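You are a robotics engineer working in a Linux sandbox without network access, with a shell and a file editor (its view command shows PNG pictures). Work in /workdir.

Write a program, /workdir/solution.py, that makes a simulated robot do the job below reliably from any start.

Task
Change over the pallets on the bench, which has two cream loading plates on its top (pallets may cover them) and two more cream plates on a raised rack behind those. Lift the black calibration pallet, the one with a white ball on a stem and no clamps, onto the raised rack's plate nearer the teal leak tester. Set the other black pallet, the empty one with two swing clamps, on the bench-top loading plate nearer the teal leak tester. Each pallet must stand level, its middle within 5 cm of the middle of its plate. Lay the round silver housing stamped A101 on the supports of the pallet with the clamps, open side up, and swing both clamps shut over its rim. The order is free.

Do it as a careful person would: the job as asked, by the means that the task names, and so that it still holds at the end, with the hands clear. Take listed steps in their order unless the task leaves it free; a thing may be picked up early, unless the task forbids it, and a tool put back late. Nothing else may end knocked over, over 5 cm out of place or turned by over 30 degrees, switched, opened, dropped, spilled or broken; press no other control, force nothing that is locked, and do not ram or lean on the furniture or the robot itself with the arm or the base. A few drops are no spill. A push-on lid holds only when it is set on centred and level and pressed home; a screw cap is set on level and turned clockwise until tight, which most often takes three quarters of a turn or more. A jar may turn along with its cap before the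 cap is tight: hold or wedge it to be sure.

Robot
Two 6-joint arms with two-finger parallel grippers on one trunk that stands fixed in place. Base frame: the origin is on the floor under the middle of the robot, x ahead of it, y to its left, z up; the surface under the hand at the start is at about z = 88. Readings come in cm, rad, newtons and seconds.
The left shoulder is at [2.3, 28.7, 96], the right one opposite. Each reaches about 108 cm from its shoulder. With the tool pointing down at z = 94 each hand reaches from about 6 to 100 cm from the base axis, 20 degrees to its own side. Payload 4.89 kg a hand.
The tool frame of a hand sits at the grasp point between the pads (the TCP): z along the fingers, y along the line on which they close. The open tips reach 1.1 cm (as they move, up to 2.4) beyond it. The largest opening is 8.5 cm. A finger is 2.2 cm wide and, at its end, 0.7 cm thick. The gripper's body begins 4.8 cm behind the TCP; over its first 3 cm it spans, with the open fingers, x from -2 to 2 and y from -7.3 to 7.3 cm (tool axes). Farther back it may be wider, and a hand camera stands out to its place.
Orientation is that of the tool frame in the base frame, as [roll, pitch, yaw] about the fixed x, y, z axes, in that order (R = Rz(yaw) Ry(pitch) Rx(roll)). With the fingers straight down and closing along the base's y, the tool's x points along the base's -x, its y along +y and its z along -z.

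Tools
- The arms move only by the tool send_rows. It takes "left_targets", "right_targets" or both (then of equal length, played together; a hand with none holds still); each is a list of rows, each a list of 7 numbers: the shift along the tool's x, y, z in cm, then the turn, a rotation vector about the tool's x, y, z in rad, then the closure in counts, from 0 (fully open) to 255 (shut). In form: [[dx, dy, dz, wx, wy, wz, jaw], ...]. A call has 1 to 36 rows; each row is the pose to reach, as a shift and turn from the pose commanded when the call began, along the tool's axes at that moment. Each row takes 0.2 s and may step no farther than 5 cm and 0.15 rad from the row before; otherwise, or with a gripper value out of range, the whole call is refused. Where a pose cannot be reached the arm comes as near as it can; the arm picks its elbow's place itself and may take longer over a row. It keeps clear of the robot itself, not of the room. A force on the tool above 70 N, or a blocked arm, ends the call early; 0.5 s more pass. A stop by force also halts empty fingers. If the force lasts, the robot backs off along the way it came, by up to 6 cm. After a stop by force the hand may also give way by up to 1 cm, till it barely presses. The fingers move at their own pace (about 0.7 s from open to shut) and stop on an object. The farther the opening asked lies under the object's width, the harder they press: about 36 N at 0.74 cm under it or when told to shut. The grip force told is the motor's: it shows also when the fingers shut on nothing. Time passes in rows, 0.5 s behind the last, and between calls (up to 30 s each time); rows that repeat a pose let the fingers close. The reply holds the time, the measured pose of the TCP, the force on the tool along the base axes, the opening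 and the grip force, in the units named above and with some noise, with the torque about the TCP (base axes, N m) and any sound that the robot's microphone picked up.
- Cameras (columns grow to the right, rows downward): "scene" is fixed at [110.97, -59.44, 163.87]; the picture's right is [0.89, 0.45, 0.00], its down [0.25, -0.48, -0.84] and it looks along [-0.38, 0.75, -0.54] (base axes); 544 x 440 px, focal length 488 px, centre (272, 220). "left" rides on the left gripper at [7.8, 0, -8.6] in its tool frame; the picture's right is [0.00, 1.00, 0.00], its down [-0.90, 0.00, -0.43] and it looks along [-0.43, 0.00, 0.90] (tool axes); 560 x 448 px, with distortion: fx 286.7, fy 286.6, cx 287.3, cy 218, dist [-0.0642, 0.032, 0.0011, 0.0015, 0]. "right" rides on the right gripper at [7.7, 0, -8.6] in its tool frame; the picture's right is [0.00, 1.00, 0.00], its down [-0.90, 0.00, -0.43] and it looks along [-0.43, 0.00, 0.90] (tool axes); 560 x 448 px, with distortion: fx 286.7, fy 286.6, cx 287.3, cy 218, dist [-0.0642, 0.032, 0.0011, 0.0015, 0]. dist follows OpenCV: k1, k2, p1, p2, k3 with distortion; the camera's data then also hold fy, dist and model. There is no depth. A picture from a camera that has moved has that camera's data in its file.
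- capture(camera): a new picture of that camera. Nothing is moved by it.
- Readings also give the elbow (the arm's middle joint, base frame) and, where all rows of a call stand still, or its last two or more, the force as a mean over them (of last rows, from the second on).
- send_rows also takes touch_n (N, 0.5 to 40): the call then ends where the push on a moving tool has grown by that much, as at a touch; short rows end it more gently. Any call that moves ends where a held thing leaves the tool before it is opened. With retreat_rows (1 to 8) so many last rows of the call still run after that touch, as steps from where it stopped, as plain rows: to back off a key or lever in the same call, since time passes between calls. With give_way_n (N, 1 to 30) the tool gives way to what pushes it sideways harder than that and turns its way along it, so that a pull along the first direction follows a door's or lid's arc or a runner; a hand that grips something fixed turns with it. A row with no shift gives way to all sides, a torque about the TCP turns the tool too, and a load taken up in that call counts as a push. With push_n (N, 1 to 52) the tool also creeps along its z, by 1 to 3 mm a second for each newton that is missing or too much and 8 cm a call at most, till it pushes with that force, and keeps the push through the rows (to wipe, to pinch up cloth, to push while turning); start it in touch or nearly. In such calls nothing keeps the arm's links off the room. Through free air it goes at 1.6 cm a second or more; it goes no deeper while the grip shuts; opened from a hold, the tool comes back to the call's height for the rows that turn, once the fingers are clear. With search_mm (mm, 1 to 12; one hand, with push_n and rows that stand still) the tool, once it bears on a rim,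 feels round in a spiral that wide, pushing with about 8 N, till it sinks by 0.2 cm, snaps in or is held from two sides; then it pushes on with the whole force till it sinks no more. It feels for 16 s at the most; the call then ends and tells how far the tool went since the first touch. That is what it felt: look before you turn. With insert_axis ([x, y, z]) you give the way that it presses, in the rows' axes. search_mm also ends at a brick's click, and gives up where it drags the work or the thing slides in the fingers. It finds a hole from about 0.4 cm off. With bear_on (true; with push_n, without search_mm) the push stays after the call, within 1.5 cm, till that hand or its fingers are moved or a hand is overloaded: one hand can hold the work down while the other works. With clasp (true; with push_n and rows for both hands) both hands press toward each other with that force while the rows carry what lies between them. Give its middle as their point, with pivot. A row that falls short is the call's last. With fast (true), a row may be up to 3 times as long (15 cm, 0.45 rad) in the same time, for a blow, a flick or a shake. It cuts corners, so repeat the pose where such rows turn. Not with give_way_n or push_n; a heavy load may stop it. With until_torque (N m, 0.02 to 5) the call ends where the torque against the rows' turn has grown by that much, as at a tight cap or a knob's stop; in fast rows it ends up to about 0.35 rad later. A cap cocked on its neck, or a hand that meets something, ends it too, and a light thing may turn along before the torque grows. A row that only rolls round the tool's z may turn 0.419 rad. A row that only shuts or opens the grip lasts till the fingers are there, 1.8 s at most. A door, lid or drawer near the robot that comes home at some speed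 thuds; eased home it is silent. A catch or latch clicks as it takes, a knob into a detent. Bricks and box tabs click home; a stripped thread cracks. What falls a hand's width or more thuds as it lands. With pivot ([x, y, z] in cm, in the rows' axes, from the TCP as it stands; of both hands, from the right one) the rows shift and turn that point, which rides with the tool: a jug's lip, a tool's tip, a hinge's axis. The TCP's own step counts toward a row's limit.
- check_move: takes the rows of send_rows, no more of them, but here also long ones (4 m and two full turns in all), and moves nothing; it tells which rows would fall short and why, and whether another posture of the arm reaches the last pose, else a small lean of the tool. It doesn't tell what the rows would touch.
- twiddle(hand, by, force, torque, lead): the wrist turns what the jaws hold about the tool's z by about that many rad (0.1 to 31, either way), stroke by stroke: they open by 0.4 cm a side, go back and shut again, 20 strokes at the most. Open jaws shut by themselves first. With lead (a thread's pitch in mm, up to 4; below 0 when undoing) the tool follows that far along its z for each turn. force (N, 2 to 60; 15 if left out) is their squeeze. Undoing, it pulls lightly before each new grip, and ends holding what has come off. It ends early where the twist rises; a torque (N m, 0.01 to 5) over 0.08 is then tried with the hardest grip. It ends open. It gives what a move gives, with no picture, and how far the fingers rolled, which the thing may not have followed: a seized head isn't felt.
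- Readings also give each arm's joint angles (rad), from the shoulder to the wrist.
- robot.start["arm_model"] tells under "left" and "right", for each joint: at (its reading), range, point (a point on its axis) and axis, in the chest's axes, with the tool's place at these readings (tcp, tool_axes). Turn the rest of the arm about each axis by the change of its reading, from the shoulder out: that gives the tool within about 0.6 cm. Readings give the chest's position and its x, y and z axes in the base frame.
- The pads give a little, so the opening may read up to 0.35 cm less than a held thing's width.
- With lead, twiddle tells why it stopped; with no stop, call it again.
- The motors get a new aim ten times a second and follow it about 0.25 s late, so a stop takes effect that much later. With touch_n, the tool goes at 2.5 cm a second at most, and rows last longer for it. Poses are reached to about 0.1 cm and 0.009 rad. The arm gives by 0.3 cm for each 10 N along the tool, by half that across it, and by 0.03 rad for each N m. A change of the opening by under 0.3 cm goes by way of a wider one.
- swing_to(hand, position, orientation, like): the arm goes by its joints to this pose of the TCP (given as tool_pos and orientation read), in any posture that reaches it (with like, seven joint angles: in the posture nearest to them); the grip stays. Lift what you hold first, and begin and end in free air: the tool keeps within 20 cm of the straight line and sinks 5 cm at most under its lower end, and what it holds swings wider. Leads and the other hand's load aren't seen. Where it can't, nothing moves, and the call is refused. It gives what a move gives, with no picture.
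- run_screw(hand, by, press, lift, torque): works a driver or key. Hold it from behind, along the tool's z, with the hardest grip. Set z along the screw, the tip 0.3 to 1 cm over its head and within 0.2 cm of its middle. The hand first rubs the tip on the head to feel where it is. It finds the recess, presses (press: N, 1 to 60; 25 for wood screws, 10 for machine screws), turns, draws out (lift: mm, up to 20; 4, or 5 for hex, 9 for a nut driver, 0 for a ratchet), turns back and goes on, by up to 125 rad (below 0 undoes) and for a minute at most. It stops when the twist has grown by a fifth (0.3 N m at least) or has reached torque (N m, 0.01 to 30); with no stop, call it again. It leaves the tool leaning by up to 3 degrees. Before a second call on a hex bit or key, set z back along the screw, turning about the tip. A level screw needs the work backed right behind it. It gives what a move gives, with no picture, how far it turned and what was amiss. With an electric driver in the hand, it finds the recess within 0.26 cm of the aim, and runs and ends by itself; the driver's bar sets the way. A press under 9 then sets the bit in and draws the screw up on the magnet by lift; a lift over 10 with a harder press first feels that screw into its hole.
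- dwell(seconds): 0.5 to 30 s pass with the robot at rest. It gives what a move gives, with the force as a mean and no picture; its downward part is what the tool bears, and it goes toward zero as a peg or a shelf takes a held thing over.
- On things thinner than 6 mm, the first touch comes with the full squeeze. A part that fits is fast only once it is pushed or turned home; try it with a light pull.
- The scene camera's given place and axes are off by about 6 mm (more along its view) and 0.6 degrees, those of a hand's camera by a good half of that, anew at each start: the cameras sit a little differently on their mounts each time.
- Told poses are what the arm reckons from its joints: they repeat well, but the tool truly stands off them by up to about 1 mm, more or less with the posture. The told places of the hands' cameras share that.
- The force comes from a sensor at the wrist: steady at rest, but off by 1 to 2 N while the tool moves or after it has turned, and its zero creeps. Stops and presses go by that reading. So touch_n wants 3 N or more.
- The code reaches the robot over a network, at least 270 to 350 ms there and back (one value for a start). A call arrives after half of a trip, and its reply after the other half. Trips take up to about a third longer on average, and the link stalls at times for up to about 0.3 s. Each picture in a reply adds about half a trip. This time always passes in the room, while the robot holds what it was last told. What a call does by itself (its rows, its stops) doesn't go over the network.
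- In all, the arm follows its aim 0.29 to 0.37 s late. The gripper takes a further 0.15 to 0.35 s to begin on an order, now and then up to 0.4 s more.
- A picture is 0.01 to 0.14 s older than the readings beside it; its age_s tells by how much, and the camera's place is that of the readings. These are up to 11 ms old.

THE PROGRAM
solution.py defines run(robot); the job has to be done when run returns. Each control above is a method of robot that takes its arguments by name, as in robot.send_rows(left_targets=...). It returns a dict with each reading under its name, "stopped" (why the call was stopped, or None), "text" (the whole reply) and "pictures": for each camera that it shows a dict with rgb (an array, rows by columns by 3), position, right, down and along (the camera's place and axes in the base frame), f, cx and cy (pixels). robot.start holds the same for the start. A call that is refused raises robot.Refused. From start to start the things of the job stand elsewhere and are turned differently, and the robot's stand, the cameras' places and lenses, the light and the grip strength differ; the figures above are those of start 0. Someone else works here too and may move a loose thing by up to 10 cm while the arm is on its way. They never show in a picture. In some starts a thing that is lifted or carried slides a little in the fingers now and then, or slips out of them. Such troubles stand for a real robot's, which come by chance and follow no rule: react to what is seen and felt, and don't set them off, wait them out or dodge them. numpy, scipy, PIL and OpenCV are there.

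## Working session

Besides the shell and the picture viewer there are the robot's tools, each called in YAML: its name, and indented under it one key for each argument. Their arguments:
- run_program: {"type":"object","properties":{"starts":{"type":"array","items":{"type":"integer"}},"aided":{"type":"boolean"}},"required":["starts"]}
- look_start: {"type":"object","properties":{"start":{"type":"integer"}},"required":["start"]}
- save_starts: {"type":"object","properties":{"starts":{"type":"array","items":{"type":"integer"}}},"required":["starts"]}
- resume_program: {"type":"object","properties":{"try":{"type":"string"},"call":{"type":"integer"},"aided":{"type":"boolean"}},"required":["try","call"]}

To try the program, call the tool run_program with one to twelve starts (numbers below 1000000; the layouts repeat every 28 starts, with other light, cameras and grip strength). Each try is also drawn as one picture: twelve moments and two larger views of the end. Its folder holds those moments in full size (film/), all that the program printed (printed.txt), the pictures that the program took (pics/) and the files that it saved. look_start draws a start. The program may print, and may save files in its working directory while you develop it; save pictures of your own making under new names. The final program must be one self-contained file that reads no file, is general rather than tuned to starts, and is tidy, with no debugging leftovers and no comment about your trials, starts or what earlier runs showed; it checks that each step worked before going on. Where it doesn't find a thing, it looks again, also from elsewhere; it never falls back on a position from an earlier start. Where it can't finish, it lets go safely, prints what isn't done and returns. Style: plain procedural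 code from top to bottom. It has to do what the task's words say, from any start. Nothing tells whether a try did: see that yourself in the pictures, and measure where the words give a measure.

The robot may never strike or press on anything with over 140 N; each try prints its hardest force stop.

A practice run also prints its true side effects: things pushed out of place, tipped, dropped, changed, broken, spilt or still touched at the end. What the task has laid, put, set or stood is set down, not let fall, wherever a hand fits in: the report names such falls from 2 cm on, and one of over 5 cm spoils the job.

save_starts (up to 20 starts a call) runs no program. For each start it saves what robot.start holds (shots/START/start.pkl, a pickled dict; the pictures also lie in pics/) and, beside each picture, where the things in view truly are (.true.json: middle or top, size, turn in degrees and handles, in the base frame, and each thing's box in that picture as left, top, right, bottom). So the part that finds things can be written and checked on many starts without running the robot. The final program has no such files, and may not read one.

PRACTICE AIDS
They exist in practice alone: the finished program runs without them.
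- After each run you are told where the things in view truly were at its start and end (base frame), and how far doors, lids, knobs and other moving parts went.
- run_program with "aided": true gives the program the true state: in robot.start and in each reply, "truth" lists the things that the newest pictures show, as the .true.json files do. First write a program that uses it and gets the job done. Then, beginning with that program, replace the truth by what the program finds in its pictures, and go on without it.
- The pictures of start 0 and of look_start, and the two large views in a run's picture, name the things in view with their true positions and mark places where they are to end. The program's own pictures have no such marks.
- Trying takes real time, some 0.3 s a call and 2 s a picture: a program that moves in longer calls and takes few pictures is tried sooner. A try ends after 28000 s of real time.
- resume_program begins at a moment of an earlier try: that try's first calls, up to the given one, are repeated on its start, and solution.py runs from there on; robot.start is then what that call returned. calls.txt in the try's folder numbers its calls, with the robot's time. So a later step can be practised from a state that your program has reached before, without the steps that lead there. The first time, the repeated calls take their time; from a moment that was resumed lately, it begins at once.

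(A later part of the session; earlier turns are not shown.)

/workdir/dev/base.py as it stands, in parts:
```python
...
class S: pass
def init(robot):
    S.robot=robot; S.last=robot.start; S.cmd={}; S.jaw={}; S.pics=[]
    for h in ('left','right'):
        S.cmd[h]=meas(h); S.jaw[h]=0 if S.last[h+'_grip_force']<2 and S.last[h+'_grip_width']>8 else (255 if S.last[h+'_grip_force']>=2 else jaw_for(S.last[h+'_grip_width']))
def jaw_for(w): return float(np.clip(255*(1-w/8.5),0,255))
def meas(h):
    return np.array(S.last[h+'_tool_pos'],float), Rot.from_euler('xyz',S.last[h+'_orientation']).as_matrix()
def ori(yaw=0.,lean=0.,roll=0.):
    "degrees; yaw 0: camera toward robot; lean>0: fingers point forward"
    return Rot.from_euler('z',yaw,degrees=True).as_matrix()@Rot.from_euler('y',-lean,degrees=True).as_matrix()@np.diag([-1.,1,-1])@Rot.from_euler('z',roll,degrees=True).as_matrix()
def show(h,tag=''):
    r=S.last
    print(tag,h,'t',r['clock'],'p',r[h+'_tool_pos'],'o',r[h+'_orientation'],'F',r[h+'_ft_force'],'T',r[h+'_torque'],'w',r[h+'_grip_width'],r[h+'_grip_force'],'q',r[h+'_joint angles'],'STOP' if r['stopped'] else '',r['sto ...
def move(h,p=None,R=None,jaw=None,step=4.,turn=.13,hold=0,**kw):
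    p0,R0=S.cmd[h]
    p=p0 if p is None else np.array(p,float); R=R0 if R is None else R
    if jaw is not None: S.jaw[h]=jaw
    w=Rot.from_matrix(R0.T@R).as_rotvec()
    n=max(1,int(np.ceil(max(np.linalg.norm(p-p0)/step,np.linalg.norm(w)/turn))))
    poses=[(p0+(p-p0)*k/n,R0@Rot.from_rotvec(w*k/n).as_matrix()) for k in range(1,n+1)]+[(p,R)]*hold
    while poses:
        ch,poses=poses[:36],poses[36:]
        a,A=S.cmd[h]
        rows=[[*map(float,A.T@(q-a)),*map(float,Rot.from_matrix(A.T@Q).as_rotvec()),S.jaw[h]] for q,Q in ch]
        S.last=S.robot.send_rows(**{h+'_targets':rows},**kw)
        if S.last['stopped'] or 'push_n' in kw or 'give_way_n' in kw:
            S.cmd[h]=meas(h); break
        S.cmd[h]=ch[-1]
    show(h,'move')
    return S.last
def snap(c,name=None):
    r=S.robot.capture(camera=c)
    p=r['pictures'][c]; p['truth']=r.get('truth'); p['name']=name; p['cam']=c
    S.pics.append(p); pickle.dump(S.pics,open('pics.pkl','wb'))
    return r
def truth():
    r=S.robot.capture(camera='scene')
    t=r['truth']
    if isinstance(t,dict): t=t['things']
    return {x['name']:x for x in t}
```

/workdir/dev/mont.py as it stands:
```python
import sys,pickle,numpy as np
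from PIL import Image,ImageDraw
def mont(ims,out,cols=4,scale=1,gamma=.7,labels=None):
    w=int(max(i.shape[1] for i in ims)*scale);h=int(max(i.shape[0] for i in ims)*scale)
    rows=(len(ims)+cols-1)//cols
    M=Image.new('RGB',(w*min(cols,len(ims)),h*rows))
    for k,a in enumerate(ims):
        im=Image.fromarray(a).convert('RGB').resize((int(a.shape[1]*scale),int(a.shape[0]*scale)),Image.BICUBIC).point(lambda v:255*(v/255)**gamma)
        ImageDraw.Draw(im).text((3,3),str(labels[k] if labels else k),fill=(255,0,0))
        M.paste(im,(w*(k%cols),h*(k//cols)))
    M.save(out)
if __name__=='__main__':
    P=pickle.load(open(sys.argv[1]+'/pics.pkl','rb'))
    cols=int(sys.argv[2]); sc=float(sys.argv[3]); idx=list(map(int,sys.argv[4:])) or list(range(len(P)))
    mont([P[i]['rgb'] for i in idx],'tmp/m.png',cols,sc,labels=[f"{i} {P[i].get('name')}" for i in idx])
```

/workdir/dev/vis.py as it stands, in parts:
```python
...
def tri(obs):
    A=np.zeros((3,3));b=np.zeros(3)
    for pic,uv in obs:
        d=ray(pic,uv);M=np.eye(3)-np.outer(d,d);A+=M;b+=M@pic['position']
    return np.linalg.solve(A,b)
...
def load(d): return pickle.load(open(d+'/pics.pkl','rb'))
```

View /workdir/tmp/m.png

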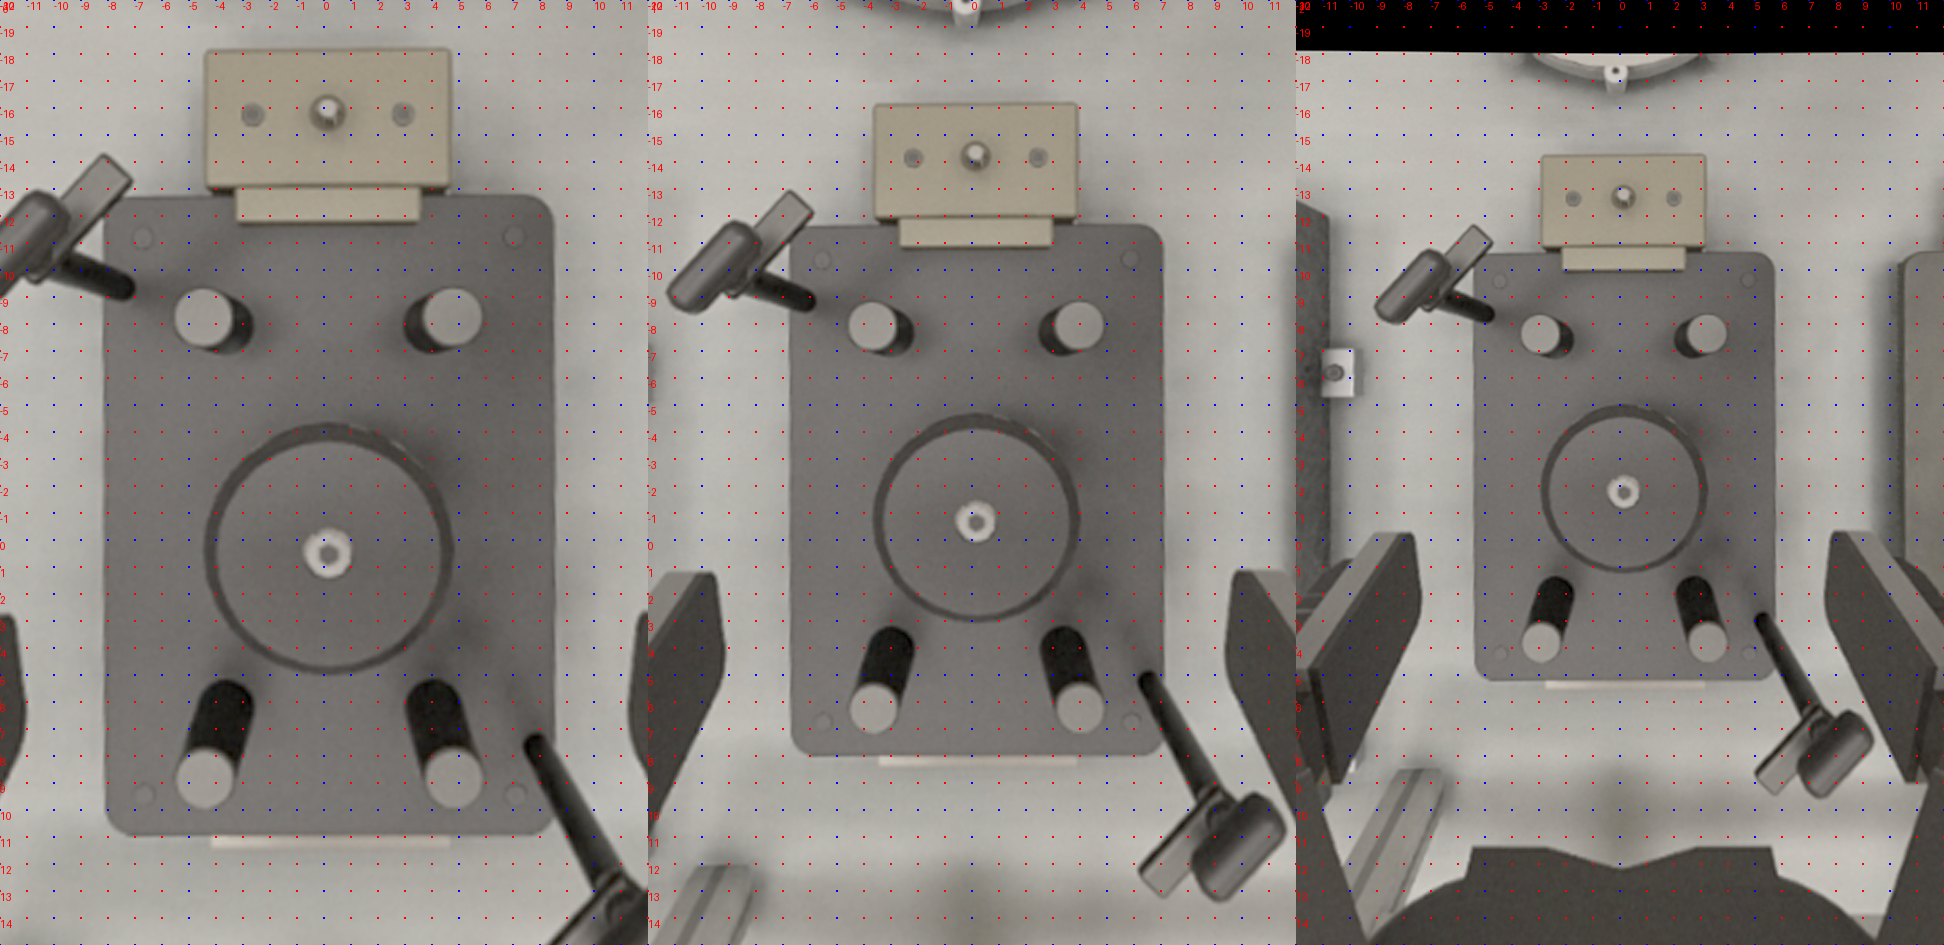

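View /workdir/tmp/m2.png

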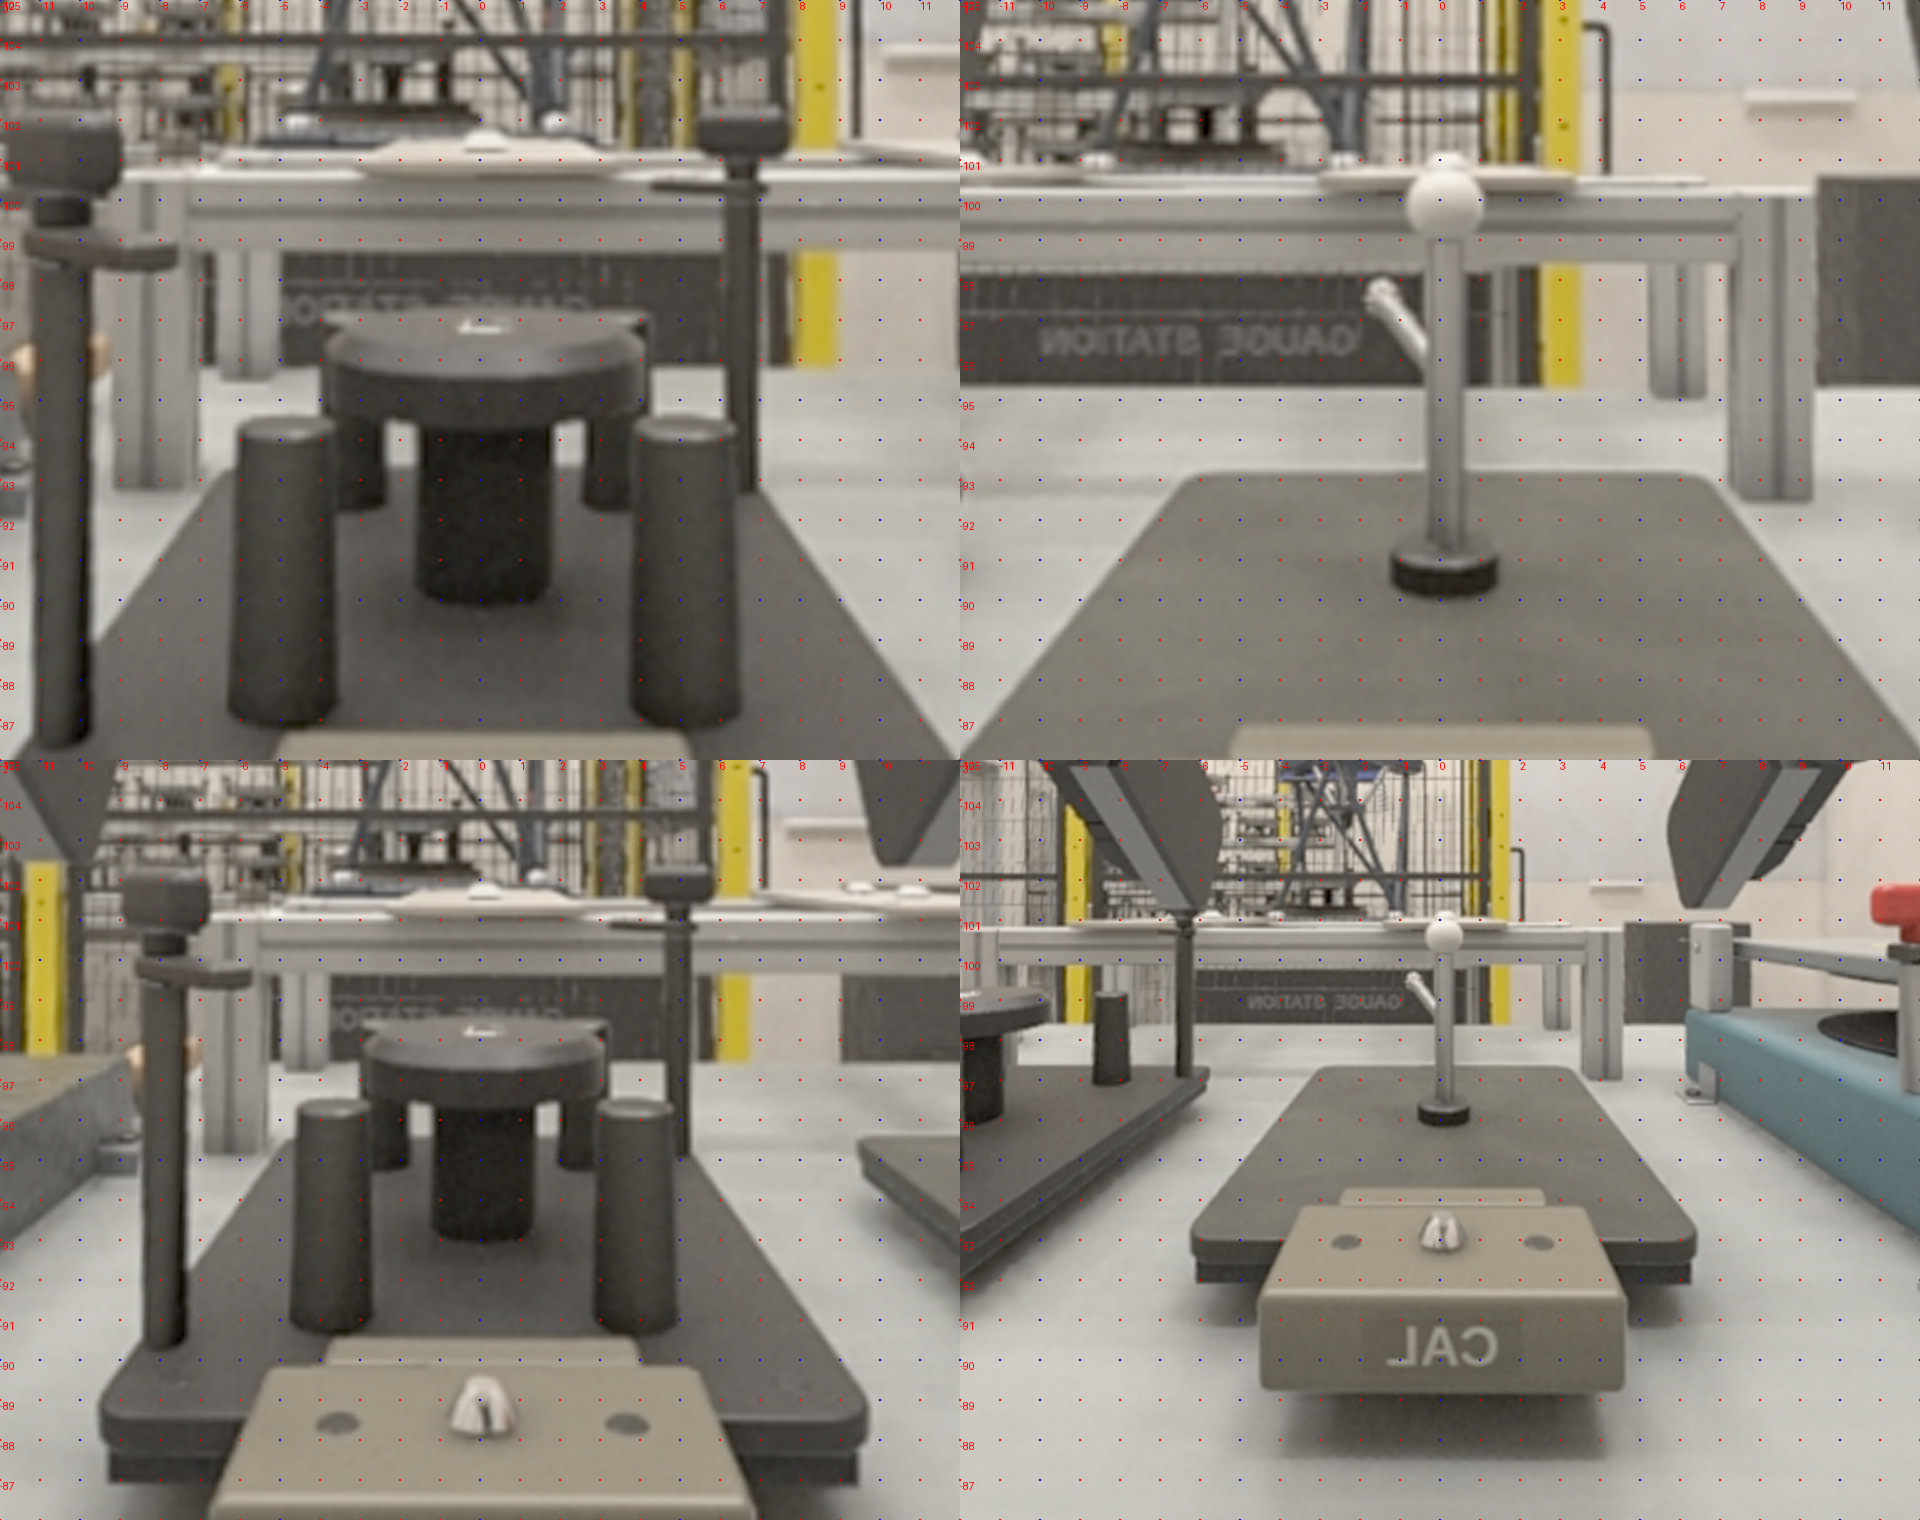

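```bash
cd /workdir; python3 - <<'E'
s=open('dev/base.py').read()
s=s.replace("        S.cmd[h]=ch[-1]\n","        S.cmd[h]=ch[-1]\n        if np.linalg.norm(meas(h)[0]-ch[-1][0])>1.5:\n            print('SHORT',S.last['text']); S.cmd[h]=meas(h); break\n")
s+='''
def tell(*names):
    T=truth()
    for k,t in T.items():
        if any(n in k for n in names): print('   TRUE',k,t.get('centre',t.get('top')),'yaw',t.get('yaw'),'tilt',t.get('tilt'),t.get('foot_top_z'),t.get('handles'),t.get('now',''))
    return T
'''
s=s.replace("r=S.robot.capture(camera='scene')\n    t=","r=snap('scene')\n    t=")
open('dev/base.py','w').write(s)
E
cat > dev/e2.py <<'E'
def run(robot):
    init(robot)
    move('right',[35,-30,125])
    h='left'
    R=ori(0,45)
    g=np.array([70.5,27.5,96.5])
    move(h,g-R[:,2]*10+[0,0,4],R,jaw=jaw_for(5)); 
    move(h,g-R[:,2]*6); snap(h)
    move(h,g,touch_n=8); snap(h)
    move(h,jaw=255,hold=2); snap(h); tell('calib')
    move(h,g+[0,0,3],step=.5,hold=3); snap(h); tell('calib')
    move(h,g+[0,0,17],step=1.5,hold=3); snap(h); tell('calib')
    S.last=robot.dwell(seconds=3); show(h); tell('calib')
    move(h,g+[0,0,3],step=1.5,hold=3); tell('calib')
    move(h,g+[0,0,-1],touch_n=8); print(S.last['text']); tell('calib')
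E
cat dev/base.py dev/e2.py > solution.py
```

```text
(no output)
```

run_program:
  starts: [0]
  aided: true

```text
start 0: the program ran to its end; ended at 35 s after 21 calls; force stops 0; side effects: ball pallet is still touched; picture: runs/003_start0/film.png
truly, at the start (base frame, cm): calibration pallet middle [67.9, 27.5, 95.3], turned -90.0 degrees; left buffer slot top [102.8, 27.5, 101.0], turned -90.0 degrees; fixture pallet middle [67.9, 2.5, 94.7], turned -90.0 degrees; left loading station top [70.5, 27.5, 89.2], turned -90.0 degrees; cast housing middle [37.5, 2.0, 89.7], turned -180.0 degrees; seat of pallet twenty-two top [70.5, 2.5, 96.7], turned -90.0 degrees; left swing clamp of pallet twenty-two middle [79.7, 10.2, 101.6], turned to 95.0 degrees (shut 0.0, open 95.0); right swing clamp of pallet twenty-two middle [61.3, -5.2, 101.6], turned to 95.0 degrees (shut 0.0, open 95.0); probe plunger middle [78.0, -30.0, 104.2], slid to -0.0 (shut 0.0, open 6.0); probe carriage middle [84.1, -29.8, 114.7], slid to 0.0 (shut 0.0, open 9.0)
truly, at the end (base frame, cm): calibration pallet middle [68.0, 26.8, 96.4], turned -75.0 degrees; left buffer slot top [102.8, 27.5, 101.0], turned -90.0 degrees; fixture pallet middle [67.9, 2.5, 94.7], turned -90.0 degrees; left loading station top [70.5, 27.5, 89.2], turned -90.0 degrees; cast housing middle [37.5, 2.0, 89.7], turned -180.0 degrees; seat of pallet twenty-two top [70.5, 2.5, 96.7], turned -90.0 degrees; left swing clamp of pallet twenty-two middle [79.7, 10.2, 101.6], turned to 95.0 degrees (shut 0.0, open 95.0); right swing clamp of pallet twenty-two middle [61.3, -5.2, 101.6], turned to 95.0 degrees (shut 0.0, open 95.0); lid latch middle [65.0, 48.8, 101.2], turned to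 0.0 degrees (shut 0.0, open 95.0); tester reset button middle [57.2, 53.0, 94.4], slid to -0.0 (shut 0.0, open 0.3); leak test button middle [57.2, 58.0, 94.4], slid to -0.0 (shut 0.0, open 0.3); leak tester lid middle [75.9, 62.0, 98.9], turned to -0.0 degrees (shut 0.0, open 100.0)
truly, parts that move: left swing clamp of pallet twenty-two turns from 0 (shut) to 95 (open) degrees: 95 at the start, 95 to 95 on the way, 95 at the end; right swing clamp of pallet twenty-two turns from 0 (shut) to 95 (open) degrees: 95 at the start, 95 to 95 on the way, 95 at the end; probe plunger slides from 0 (shut) to 60 (open) mm: -0 at the start, -0 to -0 on the way, -0 at the end; probe carriage slides from 0 (shut) to 90 (open) mm: 0 at the start, 0 to 0 on the way, 0 at the end; lid latch turns from 0 (shut) to 95 (open) degrees: 0 at the start, 0 to 0 on the way, 0 at the end; tester reset button slides from 0 (shut) to 3 (open) mm: -0 at the start, -0 to -0 on the way, -0 at the end; leak test button slides from 0 (shut) to 3 (open) mm: -0 at the start, -0 to -0 on the way, -0 at the end; leak tester lid turns from 0 (shut) to 100 (open) degrees: -0 at the start, -0 to -0 on the way, -0 at the end
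, 101.5] [[55.3, 27.5, 90.9]] 
move left t 18.4 p [70.47, 27.51, 99.42] o [-3.138, 0.791, -3.14] F [-0.1, 0.1, -20.8] T [0.13, -0.28, -0.03] w 0.95 35.1 q [0.023, 0.295, 0.0, 2.046, 3.131, 1.587, 0.017]  
   TRUE calibration pallet [68.1, 26.8, 97.8] yaw -75.0 tilt 10 [88.8, 106.7] [[56.9, 23.5, 91.3]] 
move left t 23.1 p [70.47, 27.44, 113.5] o [-3.138, 0.787, -3.14] F [0.0, 0.1, -21.6] T [0.13, -0.36, -0.04] w 0.95 35.8 q [0.024, 0.099, 0.0, 1.857, 2.744, 1.587, 0.017]  
   TRUE calibration pallet [68.1, 26.7, 111.8] yaw -75.0 tilt 10 [103.0, 120.7] [[56.9, 23.4, 105.4]] 
 left t 28.0 p [70.47, 27.44, 113.5] o [-3.138, 0.787, -3.14] F [-0.2, -0.1, -21.0] T [0.15, -0.31, -0.01] w 0.95 35.6 q [0.024, 0.099, 0.0, 1.857, 2.744, 1.587, 0.017]  
   TRUE calibration pallet [68.1, 26.7, 111.8] yaw -75.0 tilt 10 [103.0, 120.7] [[56.9, 23.4, 105.4]] 
move left t 32.2 p [70.46, 27.49, 99.49] o [3.14, 0.777, 3.14] F [0.0, -0.1, -20.9] T [0.13, -0.3, 0.0] w 0.95 35.8 q [0.024, 0.291, 0.0, 2.039, 3.107, 1.588, 0.016]  
   TRUE calibration pallet [68.0, 26.8, 97.8] yaw -75.0 tilt 9 [89.1, 106.6] [[56.8, 23.5, 91.5]] 
move left t 34.8 p [70.46, 27.47, 97.89] o [3.131, 0.764, 3.131] F [-0.5, 0.8, -17.5] T [0.22, -0.02, -0.05] w 0.95 35.6 q [0.026, 0.318, 0.0, 2.046, 3.129, 1.592, 0.01] STOP stopped in row 1 (left hand): the force on the tool changed by as much as was asked; the commanded pose now lies on the row's line, as far along as the tool got
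clock: 34.8
left_tool_pos: [70.46, 27.47, 97.89]
left_orientation: [3.131, 0.764, 3.131]
left_ft_force: [-0.5, 0.8, -17.5]
left_torque: [0.22, -0.02, -0.05]
left_grip_width: 0.95
left_grip_force: 35.6
left_joint angles: [0.026, 0.318, 0.0, 2.046, 3.129, 1.592, 0.01]
left_elbow: [19.31, 41.01, 136.42]
right_tool_pos: [35.04, -29.94, 124.94]
right_orientation: [-3.141, 0.002, 3.141]
right_ft_force: [-0.3, 0.7, -0.9]
right_torque: [-0.11, -0.05, 0.02]
right_grip_width: 8.51
right_grip_force: 0.0
right_joint angles: [-0.047, -0.438, 0.0, 1.627, 1.19, 1.571, -0.047]
right_elbow: [-12.0, -40.39, 134.48]
left joints allow a turn about the tool's z of: [2.967, -2.967]
chest position: [0.02, 0.02, 96.0]
chest axes: [[1.0, 0.0, -0.0005], [0.0, 1.0, -0.0002], [0.0005, 0.0002, 1.0]]
stopped in row 1 (left hand): the force on the tool changed by as much as was asked; the commanded pose now lies on the row's line, as far along as the tool got
   TRUE calibration pallet [68.0, 26.8, 96.4] yaw -75.0 tilt 6 [88.6, 104.2] [[56.4, 23.6, 90.7]]
```

```bash
cd /workdir; cut -c1-250 runs/003_start0/printed.txt | head -8; python3 dev/mont.py runs/003_start0 4 0.9 0 1 2 3 4 5 6 7
```

```text
move right t 2.1 p [34.92, -29.94, 124.96] o [3.138, 0.003, 3.141] F [-1.1, 0.7, -0.1] T [-0.11, -0.13, 0.03] w 8.51 0.1 q [-0.049, -0.442, 0.0, 1.628, 1.19, 1.567, -0.051]  
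move left t 5.2 p [63.41, 27.49, 107.51] o [3.138, 0.785, 3.138] F [-0.3, -0.5, -0.9] T [0.07, -0.17, 0.11] w 5.04 0.1 q [0.028, 0.01, 0.0, 2.122, 2.918, 1.592, 0.017]  
move left t 6.7 p [66.22, 27.52, 100.76] o [3.138, 0.787, 3.138] F [-0.1, -1.0, -1.3] T [0.14, -0.16, 0.17] w 5.04 0.1 q [0.026, 0.188, 0.0, 2.143, 3.117, 1.59, 0.016]  
move left t 10.6 p [70.46, 27.55, 96.43] o [3.138, 0.787, 3.138] F [0.1, 0.2, -0.4] T [-0.01, -0.02, -0.03] w 5.04 0.0 q [0.023, 0.353, 0.0, 2.068, 3.208, 1.588, 0.014]  
move left t 13.5 p [70.42, 27.38, 96.41] o [3.131, 0.786, 3.115] F [-0.2, -2.8, -0.5] T [0.16, -0.05, -0.54] w 1.24 36.0 q [0.021, 0.353, 0.0, 2.068, 3.206, 1.578, -0.003]  
   TRUE calibration pallet [67.9, 27.5, 95.3] yaw -90.0 tilt 0 [89.2, 101.5] [[55.3, 27.5, 90.9]] 
move left t 18.4 p [70.47, 27.51, 99.42] o [-3.138, 0.791, -3.14] F [-0.1, 0.1, -20.8] T [0.13, -0.28, -0.03] w 0.95 35.1 q [0.023, 0.295, 0.0, 2.046, 3.131, 1.587, 0.017]  
   TRUE calibration pallet [68.1, 26.8, 97.8] yaw -75.0 tilt 10 [88.8, 106.7] [[56.9, 23.5, 91.3]] 
```

View /workdir/tmp/m.png

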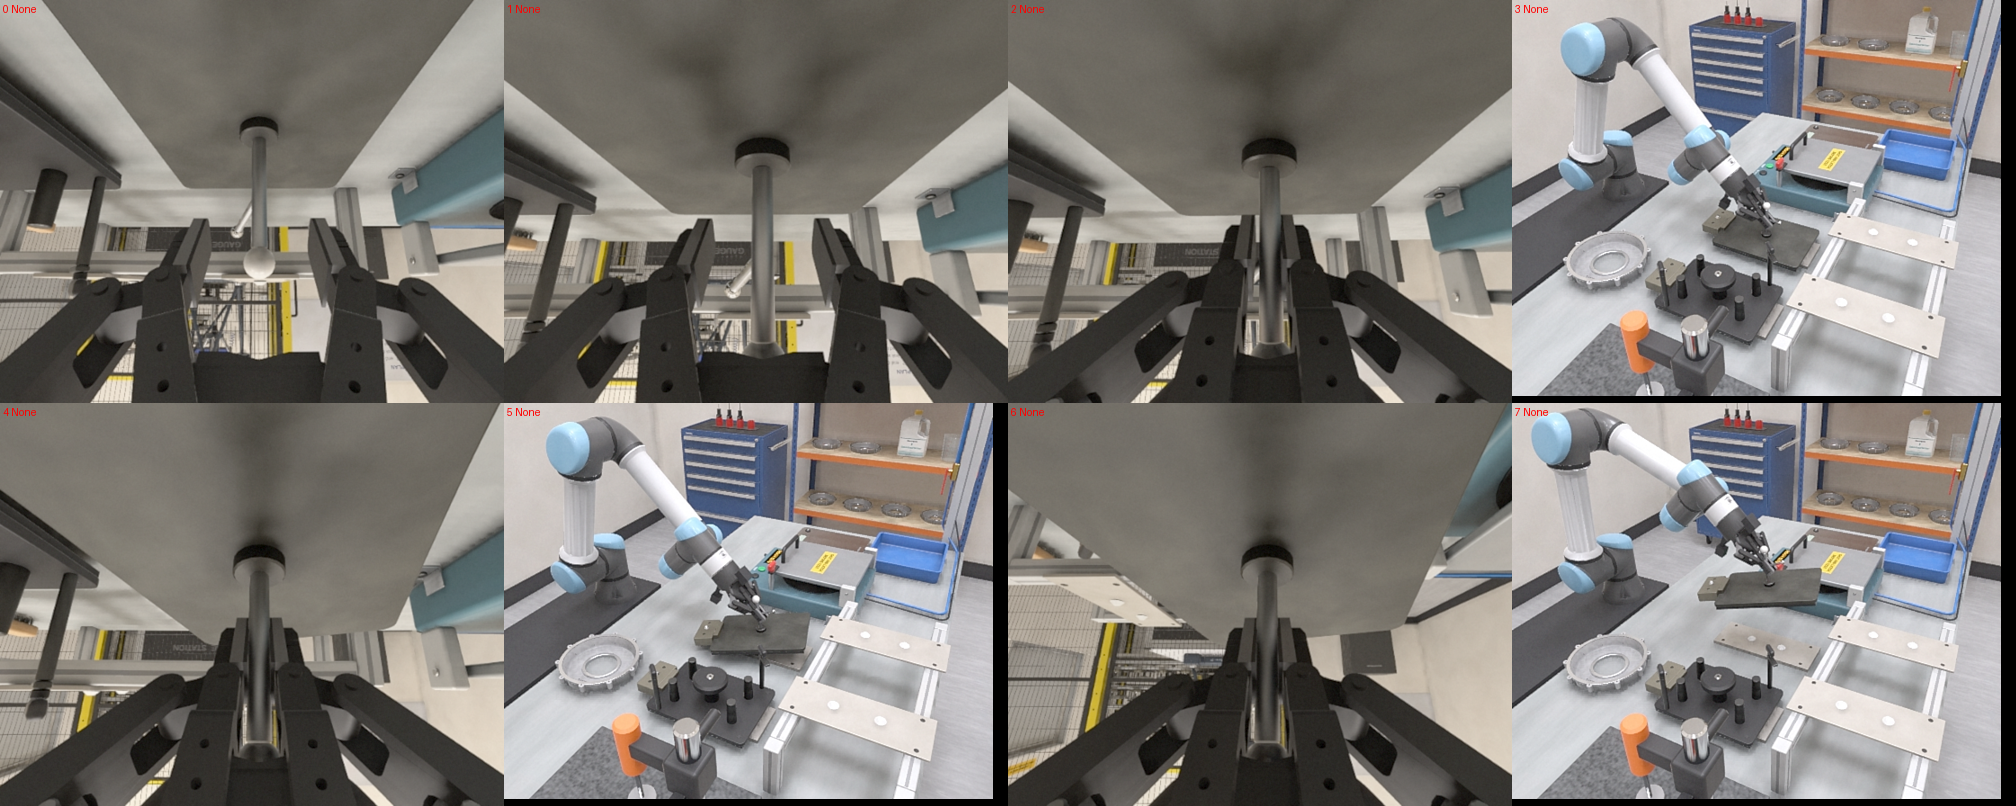

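```bash
cd /workdir; cat > tmp/a.py <<'E'
import sys; sys.path.insert(0,'dev')
from vis import *; from mont import mont
P=load('runs/002_start0')
f=lambda k,x,y:(P[k],((x-504*(k%4))/.9,(y-403*(k//4))/.9))
print('small',tri([f(3,1990,252),f(4,466,633),f(6,1246,455),f(9,909,1006),f(10,1257,1008)]))
print('ball',tri([f(2,1488,248),f(5,763,731),f(9,935,1019),f(10,1267,1025)]))
print('hex',tri([f(0,264,351),f(2,1268,235),f(3,1771,212),f(4,258,593),f(9,763,997)]))
print('hex',tri([f(0,264,351),f(2,1268,235),f(9,763,997)]))
E
python3 tmp/a.py
cat > dev/e2.py <<'E'
def cal():
    t=tell('calib')['calibration pallet']; a=np.radians(t['yaw']+90)
    return np.array(t['centre'][:2])+2.63*np.array([np.cos(a),np.sin(a)]),t['yaw']+90
def run(robot):
    init(robot)
    move('right',[25,-65,130])
    h='left'
    for lean,yaw,z in [(45,-20,96.5),(30,-20,96.5),(35,-20,97.4),(60,-20,97.8),(45,-20,97.8),(45,-20,98.6)]:
        print('=====',lean,yaw,z)
        c,a=cal()
        R=ori(yaw+a,lean)
        g=np.array([*c,z])-.5*R[:,2]
        move(h,g-R[:,2]*8,R,jaw=jaw_for(4)); 
        move(h,g,step=2)
        move(h,jaw=255,hold=2)
        move(h,g+[0,0,5],step=.5,hold=3); snap(h); tell('calib')
        move(h,g+[0,0,-1],touch_n=16); tell('calib')
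        move(h,jaw=jaw_for(4))
        move(h,g-R[:,2]*8)
E
cat dev/base.py dev/e2.py > solution.py
```

```text
small [74.37207987 25.99981385 97.49739549]
ball [ 70.10549031  27.58559361 100.02942722]
hex [69.93238271  2.64939343 97.08990747]
hex [70.14242443  2.69734783 96.98677659]
```

run_program:
  starts: [0]
  aided: true

```text
start 0: the program ran to its end; ended at 116 s after 67 calls; force stops 0; side effects: none; picture: runs/004_start0/film.png
truly, at the start (base frame, cm): calibration pallet middle [67.9, 27.5, 95.3], turned -90.0 degrees; left buffer slot top [102.8, 27.5, 101.0], turned -90.0 degrees; fixture pallet middle [67.9, 2.5, 94.7], turned -90.0 degrees; left loading station top [70.5, 27.5, 89.2], turned -90.0 degrees; cast housing middle [37.5, 2.0, 89.7], turned -180.0 degrees; seat of pallet twenty-two top [70.5, 2.5, 96.7], turned -90.0 degrees; left swing clamp of pallet twenty-two middle [79.7, 10.2, 101.6], turned to 95.0 degrees (shut 0.0, open 95.0); right swing clamp of pallet twenty-two middle [61.3, -5.2, 101.6], turned to 95.0 degrees (shut 0.0, open 95.0); probe plunger middle [78.0, -30.0, 104.2], slid to -0.0 (shut 0.0, open 6.0); probe carriage middle [84.1, -29.8, 114.7], slid to 0.0 (shut 0.0, open 9.0)
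truly, at the end (base frame, cm): calibration pallet middle [72.2, 25.2, 95.9], turned -101.0 degrees; left buffer slot top [102.8, 27.5, 101.0], turned -90.0 degrees; fixture pallet middle [67.9, 2.5, 94.7], turned -90.0 degrees; left loading station top [70.5, 27.5, 89.2], turned -90.0 degrees; cast housing middle [37.5, 2.0, 89.7], turned -180.0 degrees; seat of pallet twenty-two top [70.5, 2.5, 96.7], turned -90.0 degrees; left swing clamp of pallet twenty-two middle [79.7, 10.2, 101.6], turned to 95.0 degrees (shut 0.0, open 95.0); right swing clamp of pallet twenty-two middle [61.3, -5.2, 101.6], turned to 95.0 degrees (shut 0.0, open 95.0); lid latch middle [65.0, 48.8, 101.2], turned to 0.0 degrees (shut 0.0, open 95.0); leak tester lid middle [75.9, 62.0, 98.9], turned to -0.0 degrees (shut 0.0, open 100.0)
truly, parts that move: left swing clamp of pallet twenty-two turns from 0 (shut) to 95 (open) degrees: 95 at the start, 95 to 95 on the way, 95 at the end; right swing clamp of pallet twenty-two turns from 0 (shut) to 95 (open) degrees: 95 at the start, 95 to 95 on the way, 95 at the end; probe plunger slides from 0 (shut) to 60 (open) mm: -0 at the start, -0 to -0 on the way, -0 at the end; probe carriage slides from 0 (shut) to 90 (open) mm: 0 at the start, 0 to 0 on the way, 0 at the end; lid latch turns from 0 (shut) to 95 (open) degrees: 0 at the start, 0 to 0 on the way, 0 at the end; tester reset button slides from 0 (shut) to 3 (open) mm: -0 at the start, -0 to -0 on the way, -0 at the end; leak test button slides from 0 (shut) to 3 (open) mm: -0 at the start, -0 to -0 on the way, -0 at the end; leak tester lid turns from 0 (shut) to 100 (open) degrees: -0 at the start, -0 to -0 on the way, -0 at the end
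]  
   TRUE calibration pallet [68.5, 27.5, 100.7] yaw -101.0 tilt 7 [92.6, 108.8] [[56.7, 29.5, 94.9]] 
move left t 92.7 p [70.75, 27.22, 98.94] o [3.141, 0.786, 2.652] F [-0.1, -1.6, -13.4] T [-0.02, 0.07, 0.09] w 0.95 35.3 q [-0.136, 0.288, 0.0, 2.044, 3.012, 1.145, -0.471] STOP stopped in row 2 (left hand): the force on the tool changed by as much as was asked; the commanded pose now lies on the row's line, as far along as the tool got
   TRUE calibration pallet [68.5, 27.6, 96.4] yaw -101.0 tilt 6 [88.5, 104.4] [[56.7, 29.7, 90.7]] 
move left t 94.9 p [70.76, 27.21, 98.9] o [-3.141, 0.787, 2.653] F [0.1, 0.1, 0.2] T [0.01, 0.02, 0.0] w 4.0 0.1 q [-0.136, 0.29, 0.0, 2.042, 3.016, 1.145, -0.469]  
move left t 96.3 p [65.79, 29.72, 103.71] o [-3.141, 0.789, 2.653] F [-0.3, -0.3, 0.3] T [0.05, 0.0, 0.04] w 4.0 0.1 q [-0.209, 0.086, 0.0, 2.135, 2.876, 1.098, -0.534]  
===== 45 -20 98.6
   TRUE calibration pallet [69.1, 27.2, 96.1] yaw -101.0 tilt 0 [89.9, 102.2] [[56.8, 29.6, 91.7]] 
move left t 98.1 p [66.53, 29.75, 104.52] o [3.142, 0.785, 2.604] F [-0.1, 0.2, -0.3] T [-0.03, -0.04, -0.02] w 4.0 0.1 q [-0.22, 0.091, 0.0, 2.094, 2.812, 1.063, -0.59]  
move left t 99.9 p [71.41, 26.82, 98.9] o [3.142, 0.785, 2.604] F [0.4, 0.7, 0.1] T [-0.08, 0.04, -0.07] w 4.0 0.1 q [-0.14, 0.304, 0.0, 2.016, 2.981, 1.112, -0.518]  
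move left t 102.4 p [71.42, 26.85, 98.89] o [3.136, 0.788, 2.603] F [1.9, 1.1, -0.1] T [0.0, -0.6, 0.18] w 0.95 35.9 q [-0.14, 0.305, 0.0, 2.018, 2.991, 1.114, -0.517]  
move left t 106.5 p [71.34, 26.81, 103.95] o [3.138, 0.785, 2.599] F [-0.1, -0.5, 0.0] T [0.05, 0.0, 0.05] w 0.0 28.0 q [-0.14, 0.22, 0.0, 1.963, 2.847, 1.112, -0.52] STOP stopped in row 13 (left hand): the held thing left the tool; the commanded pose is now the measured one
   TRUE calibration pallet [72.2, 25.2, 95.9] yaw -101.0 tilt 10 [87.9, 103.9] [[59.9, 28.3, 91.9]] 
move left t 111.2 p [71.39, 26.84, 97.96] o [3.136, 0.785, 2.597] F [0.3, 0.1, 0.1] T [0.0, 0.03, -0.02] w 0.0 27.1 q [-0.14, 0.321, 0.0, 2.025, 3.007, 1.112, -0.522]  
   TRUE calibration pallet [72.2, 25.2, 95.9] yaw -101.0 tilt 10 [87.9, 103.9] [[59.9, 28.3, 91.9]] 
move left t 113.8 p [71.39, 26.84, 97.96] o [3.136, 0.785, 2.599] F [0.6, 0.3, -0.1] T [-0.03, 0.04, -0.05] w 4.0 0.1 q [-0.14, 0.321, 0.0, 2.025, 3.007, 1.112, -0.522]  
move left t 115.5 p [66.56, 29.77, 104.59] o [3.138, 0.787, 2.599] F [0.0, 0.4, -0.5] T [-0.06, -0.06, -0.04] w 4.0 0.1 q [-0.22, 0.091, 0.0, 2.094, 2.813, 1.063, -0.593]
```

```bash
cd /workdir; sed -e 's/ q \[[^]]*\]//' runs/004_start0/printed.txt | cut -c1-190
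```

```text
move right t 3.9 p [24.95, -65.0, 129.93] o [3.14, 0.003, -3.141] F [-0.6, 0.6, -0.6] T [-0.07, -0.05, 0.0] w 8.51 0.1  
===== 45 -20 96.5
   TRUE calibration pallet [67.9, 27.5, 95.3] yaw -90.0 tilt 0 [89.2, 101.4] [[55.3, 27.5, 90.9]] 
move left t 7.7 p [64.87, 29.55, 102.53] o [3.141, 0.782, 2.791] F [-0.8, -0.8, -1.3] T [0.05, -0.24, 0.14] w 3.96 0.0  
move left t 9.7 p [70.24, 27.63, 96.77] o [3.141, 0.782, 2.791] F [-0.2, -0.3, -1.3] T [0.02, -0.14, 0.07] w 3.96 0.2  
move left t 11.9 p [70.21, 27.62, 96.79] o [3.14, 0.784, 2.791] F [-0.5, -0.7, -0.8] T [-0.01, -0.3, 0.11] w 0.95 35.7  
move left t 15.5 p [70.23, 27.57, 101.8] o [3.141, 0.787, 2.791] F [-0.1, -0.3, -21.6] T [0.09, -0.35, 0.06] w 0.95 35.9  
   TRUE calibration pallet [67.9, 27.6, 99.8] yaw -94.0 tilt 10 [90.9, 108.8] [[56.2, 28.0, 93.4]] 
move left t 19.6 p [70.13, 27.67, 98.02] o [-3.133, 0.775, 2.796] F [-3.7, -0.1, -19.1] T [0.05, -0.02, 0.03] w 0.95 35.7 STOP stopped in row 2 (left hand): the force on the tool changed by 
   TRUE calibration pallet [67.8, 27.8, 96.2] yaw -95.0 tilt 5 [88.6, 103.9] [[55.6, 28.6, 90.8]] 
move left t 21.8 p [70.23, 27.59, 98.18] o [-3.141, 0.78, 2.791] F [-0.1, -0.2, 0.4] T [0.02, 0.03, 0.04] w 4.0 0.1  
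move left t 23.2 p [64.84, 29.49, 102.57] o [-3.142, 0.784, 2.791] F [-0.6, -0.1, -0.6] T [0.01, -0.1, 0.05] w 4.0 0.1  
===== 30 -20 96.5
   TRUE calibration pallet [67.8, 27.6, 95.8] yaw -94.0 tilt 3 [88.9, 102.6] [[55.5, 28.5, 90.8]] 
move left t 25.4 p [66.55, 29.08, 103.94] o [3.137, 0.529, 2.724] F [0.1, -0.3, 0.5] T [0.02, 0.08, 0.01] w 4.0 0.1  
move left t 27.4 p [70.29, 27.44, 97.07] o [3.135, 0.53, 2.724] F [0.0, -0.3, 0.5] T [0.03, 0.07, 0.03] w 4.0 0.1  
move left t 29.7 p [70.19, 27.44, 97.07] o [3.133, 0.534, 2.724] F [-2.2, -0.8, 0.4] T [-0.07, -0.44, 0.09] w 1.31 34.3  
move left t 33.3 p [70.25, 27.5, 102.04] o [3.129, 0.534, 2.721] F [0.3, 0.2, -20.6] T [-0.08, -0.33, -0.04] w 1.28 35.0  
   TRUE calibration pallet [67.8, 27.6, 100.7] yaw -94.0 tilt 3 [93.9, 107.6] [[55.6, 28.6, 95.7]] 
move left t 38.0 p [70.27, 27.44, 97.08] o [3.135, 0.531, 2.726] F [-0.6, -1.5, -16.1] T [-0.03, -0.37, 0.08] w 1.28 35.2 STOP stopped in row 2 (left hand): the force on the tool changed by 
   TRUE calibration pallet [67.8, 27.6, 95.8] yaw -94.0 tilt 2 [89.1, 102.5] [[55.5, 28.5, 90.9]] 
move left t 40.2 p [70.29, 27.44, 97.11] o [3.135, 0.531, 2.726] F [0.0, 0.0, 0.0] T [0.01, 0.0, 0.03] w 3.96 0.1  
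move left t 41.7 p [66.54, 29.19, 103.82] o [3.136, 0.531, 2.726] F [0.0, 0.0, 0.5] T [0.02, 0.03, 0.02] w 3.96 0.0  
===== 35 -20 97.4
   TRUE calibration pallet [67.8, 27.6, 95.8] yaw -94.0 tilt 3 [88.9, 102.6] [[55.5, 28.5, 90.8]] 
move left t 43.5 p [65.95, 29.46, 104.36] o [3.14, 0.607, 2.718] F [0.4, 0.2, -0.3] T [-0.01, 0.01, -0.01] w 3.96 0.1  
move left t 45.5 p [70.11, 27.54, 97.81] o [3.14, 0.607, 2.718] F [-0.3, -0.3, -0.1] T [0.04, -0.05, 0.07] w 3.96 0.0  
move left t 47.8 p [70.05, 27.52, 97.77] o [3.128, 0.614, 2.712] F [-3.2, -0.9, -0.3] T [0.25, -0.4, 0.05] w 0.95 35.9  
move left t 51.4 p [70.15, 27.57, 102.81] o [3.136, 0.616, 2.715] F [0.0, -0.3, -21.0] T [0.03, -0.37, 0.03] w 0.95 36.2  
   TRUE calibration pallet [67.9, 27.6, 100.8] yaw -95.0 tilt 3 [93.9, 107.7] [[55.6, 28.5, 95.8]] 
move left t 56.1 p [70.15, 27.59, 97.79] o [3.138, 0.611, 2.716] F [-0.5, -0.3, -16.2] T [0.06, -0.42, 0.02] w 0.95 36.0 STOP stopped in row 2 (left hand): the force on the tool changed by a
   TRUE calibration pallet [67.9, 27.6, 95.8] yaw -95.0 tilt 2 [89.0, 102.6] [[55.5, 28.6, 90.9]] 
move left t 58.5 p [70.16, 27.59, 97.81] o [3.14, 0.613, 2.717] F [0.6, 0.4, 0.2] T [-0.04, 0.08, -0.03] w 4.03 0.0  
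move left t 60.0 p [65.98, 29.41, 104.34] o [3.14, 0.614, 2.718] F [0.1, -0.4, 0.8] T [0.09, 0.07, 0.04] w 4.03 0.0  
===== 60 -20 97.8
   TRUE calibration pallet [67.8, 27.6, 95.8] yaw -95.0 tilt 3 [88.9, 102.6] [[55.5, 28.5, 90.8]] 
move left t 62.3 p [63.78, 30.53, 102.04] o [-3.142, 1.047, 2.705] F [-0.8, -0.6, 0.1] T [0.07, -0.09, 0.14] w 4.03 0.0  
move left t 64.3 p [70.05, 27.53, 98.07] o [-3.14, 1.047, 2.705] F [-0.6, 0.9, -0.4] T [-0.07, -0.13, -0.02] w 4.03 0.0  
move left t 66.6 p [70.03, 27.52, 98.07] o [3.12, 1.047, 2.688] F [0.0, -0.1, 0.8] T [0.2, -0.48, 0.04] w 0.95 35.2  
move left t 70.3 p [70.08, 27.61, 102.94] o [3.138, 1.049, 2.7] F [0.1, 0.0, -21.3] T [0.08, -0.22, 0.02] w 0.95 35.9  
   TRUE calibration pallet [68.1, 27.6, 100.0] yaw -98.0 tilt 14 [90.0, 110.1] [[56.9, 28.6, 92.8]] 
move left t 74.4 p [70.09, 27.55, 98.92] o [-3.138, 1.046, 2.707] F [-0.3, -0.4, -17.1] T [0.12, -0.09, 0.09] w 0.95 35.6 STOP stopped in row 2 (left hand): the force on the tool changed by 
   TRUE calibration pallet [67.8, 27.7, 96.3] yaw -98.0 tilt 6 [88.5, 104.1] [[55.9, 29.2, 90.7]] 
move left t 76.5 p [70.1, 27.55, 98.97] o [-3.138, 1.049, 2.705] F [0.1, -0.2, 0.7] T [0.05, 0.08, 0.04] w 4.0 0.1  
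move left t 78.0 p [63.67, 30.43, 102.07] o [-3.138, 1.049, 2.705] F [-0.3, 0.0, 0.1] T [0.02, 0.0, 0.04] w 4.0 0.0  
===== 45 -20 97.8
   TRUE calibration pallet [68.5, 27.4, 96.1] yaw -98.0 tilt 0 [89.9, 102.2] [[56.0, 29.1, 91.6]] 
move left t 80.4 p [65.71, 29.78, 103.86] o [3.14, 0.785, 2.652] F [-0.3, 0.3, 0.6] T [-0.01, 0.06, -0.03] w 4.0 0.0  
move left t 82.4 p [70.7, 27.18, 98.23] o [3.14, 0.789, 2.653] F [-0.3, -0.1, 0.6] T [0.02, 0.06, 0.02] w 4.0 0.0  
move left t 84.7 p [70.76, 27.22, 98.21] o [3.138, 0.787, 2.653] F [0.0, 1.0, 1.9] T [0.06, -0.03, 0.15] w 0.95 35.3  
move left t 88.3 p [70.73, 27.2, 103.18] o [3.14, 0.787, 2.653] F [-0.2, 0.0, -19.3] T [0.06, -0.18, 0.0] w 0.95 35.6  
   TRUE calibration pallet [68.5, 27.5, 100.7] yaw -101.0 tilt 7 [92.6, 108.8] [[56.7, 29.5, 94.9]] 
move left t 92.7 p [70.75, 27.22, 98.94] o [3.141, 0.786, 2.652] F [-0.1, -1.6, -13.4] T [-0.02, 0.07, 0.09] w 0.95 35.3 STOP stopped in row 2 (left hand): the force on the tool changed by a
   TRUE calibration pallet [68.5, 27.6, 96.4] yaw -101.0 tilt 6 [88.5, 104.4] [[56.7, 29.7, 90.7]] 
move left t 94.9 p [70.76, 27.21, 98.9] o [-3.141, 0.787, 2.653] F [0.1, 0.1, 0.2] T [0.01, 0.02, 0.0] w 4.0 0.1  
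move left t 96.3 p [65.79, 29.72, 103.71] o [-3.141, 0.789, 2.653] F [-0.3, -0.3, 0.3] T [0.05, 0.0, 0.04] w 4.0 0.1  
===== 45 -20 98.6
   TRUE calibration pallet [69.1, 27.2, 96.1] yaw -101.0 tilt 0 [89.9, 102.2] [[56.8, 29.6, 91.7]] 
move left t 98.1 p [66.53, 29.75, 104.52] o [3.142, 0.785, 2.604] F [-0.1, 0.2, -0.3] T [-0.03, -0.04, -0.02] w 4.0 0.1  
move left t 99.9 p [71.41, 26.82, 98.9] o [3.142, 0.785, 2.604] F [0.4, 0.7, 0.1] T [-0.08, 0.04, -0.07] w 4.0 0.1  
move left t 102.4 p [71.42, 26.85, 98.89] o [3.136, 0.788, 2.603] F [1.9, 1.1, -0.1] T [0.0, -0.6, 0.18] w 0.95 35.9  
move left t 106.5 p [71.34, 26.81, 103.95] o [3.138, 0.785, 2.599] F [-0.1, -0.5, 0.0] T [0.05, 0.0, 0.05] w 0.0 28.0 STOP stopped in row 13 (left hand): the held thing left the tool; the co
   TRUE calibration pallet [72.2, 25.2, 95.9] yaw -101.0 tilt 10 [87.9, 103.9] [[59.9, 28.3, 91.9]] 
move left t 111.2 p [71.39, 26.84, 97.96] o [3.136, 0.785, 2.597] F [0.3, 0.1, 0.1] T [0.0, 0.03, -0.02] w 0.0 27.1  
   TRUE calibration pallet [72.2, 25.2, 95.9] yaw -101.0 tilt 10 [87.9, 103.9] [[59.9, 28.3, 91.9]] 
move left t 113.8 p [71.39, 26.84, 97.96] o [3.136, 0.785, 2.599] F [0.6, 0.3, -0.1] T [-0.03, 0.04, -0.05] w 4.0 0.1  
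move left t 115.5 p [66.56, 29.77, 104.59] o [3.138, 0.787, 2.599] F [0.0, 0.4, -0.5] T [-0.06, -0.06, -0.04] w 4.0 0.1  
```

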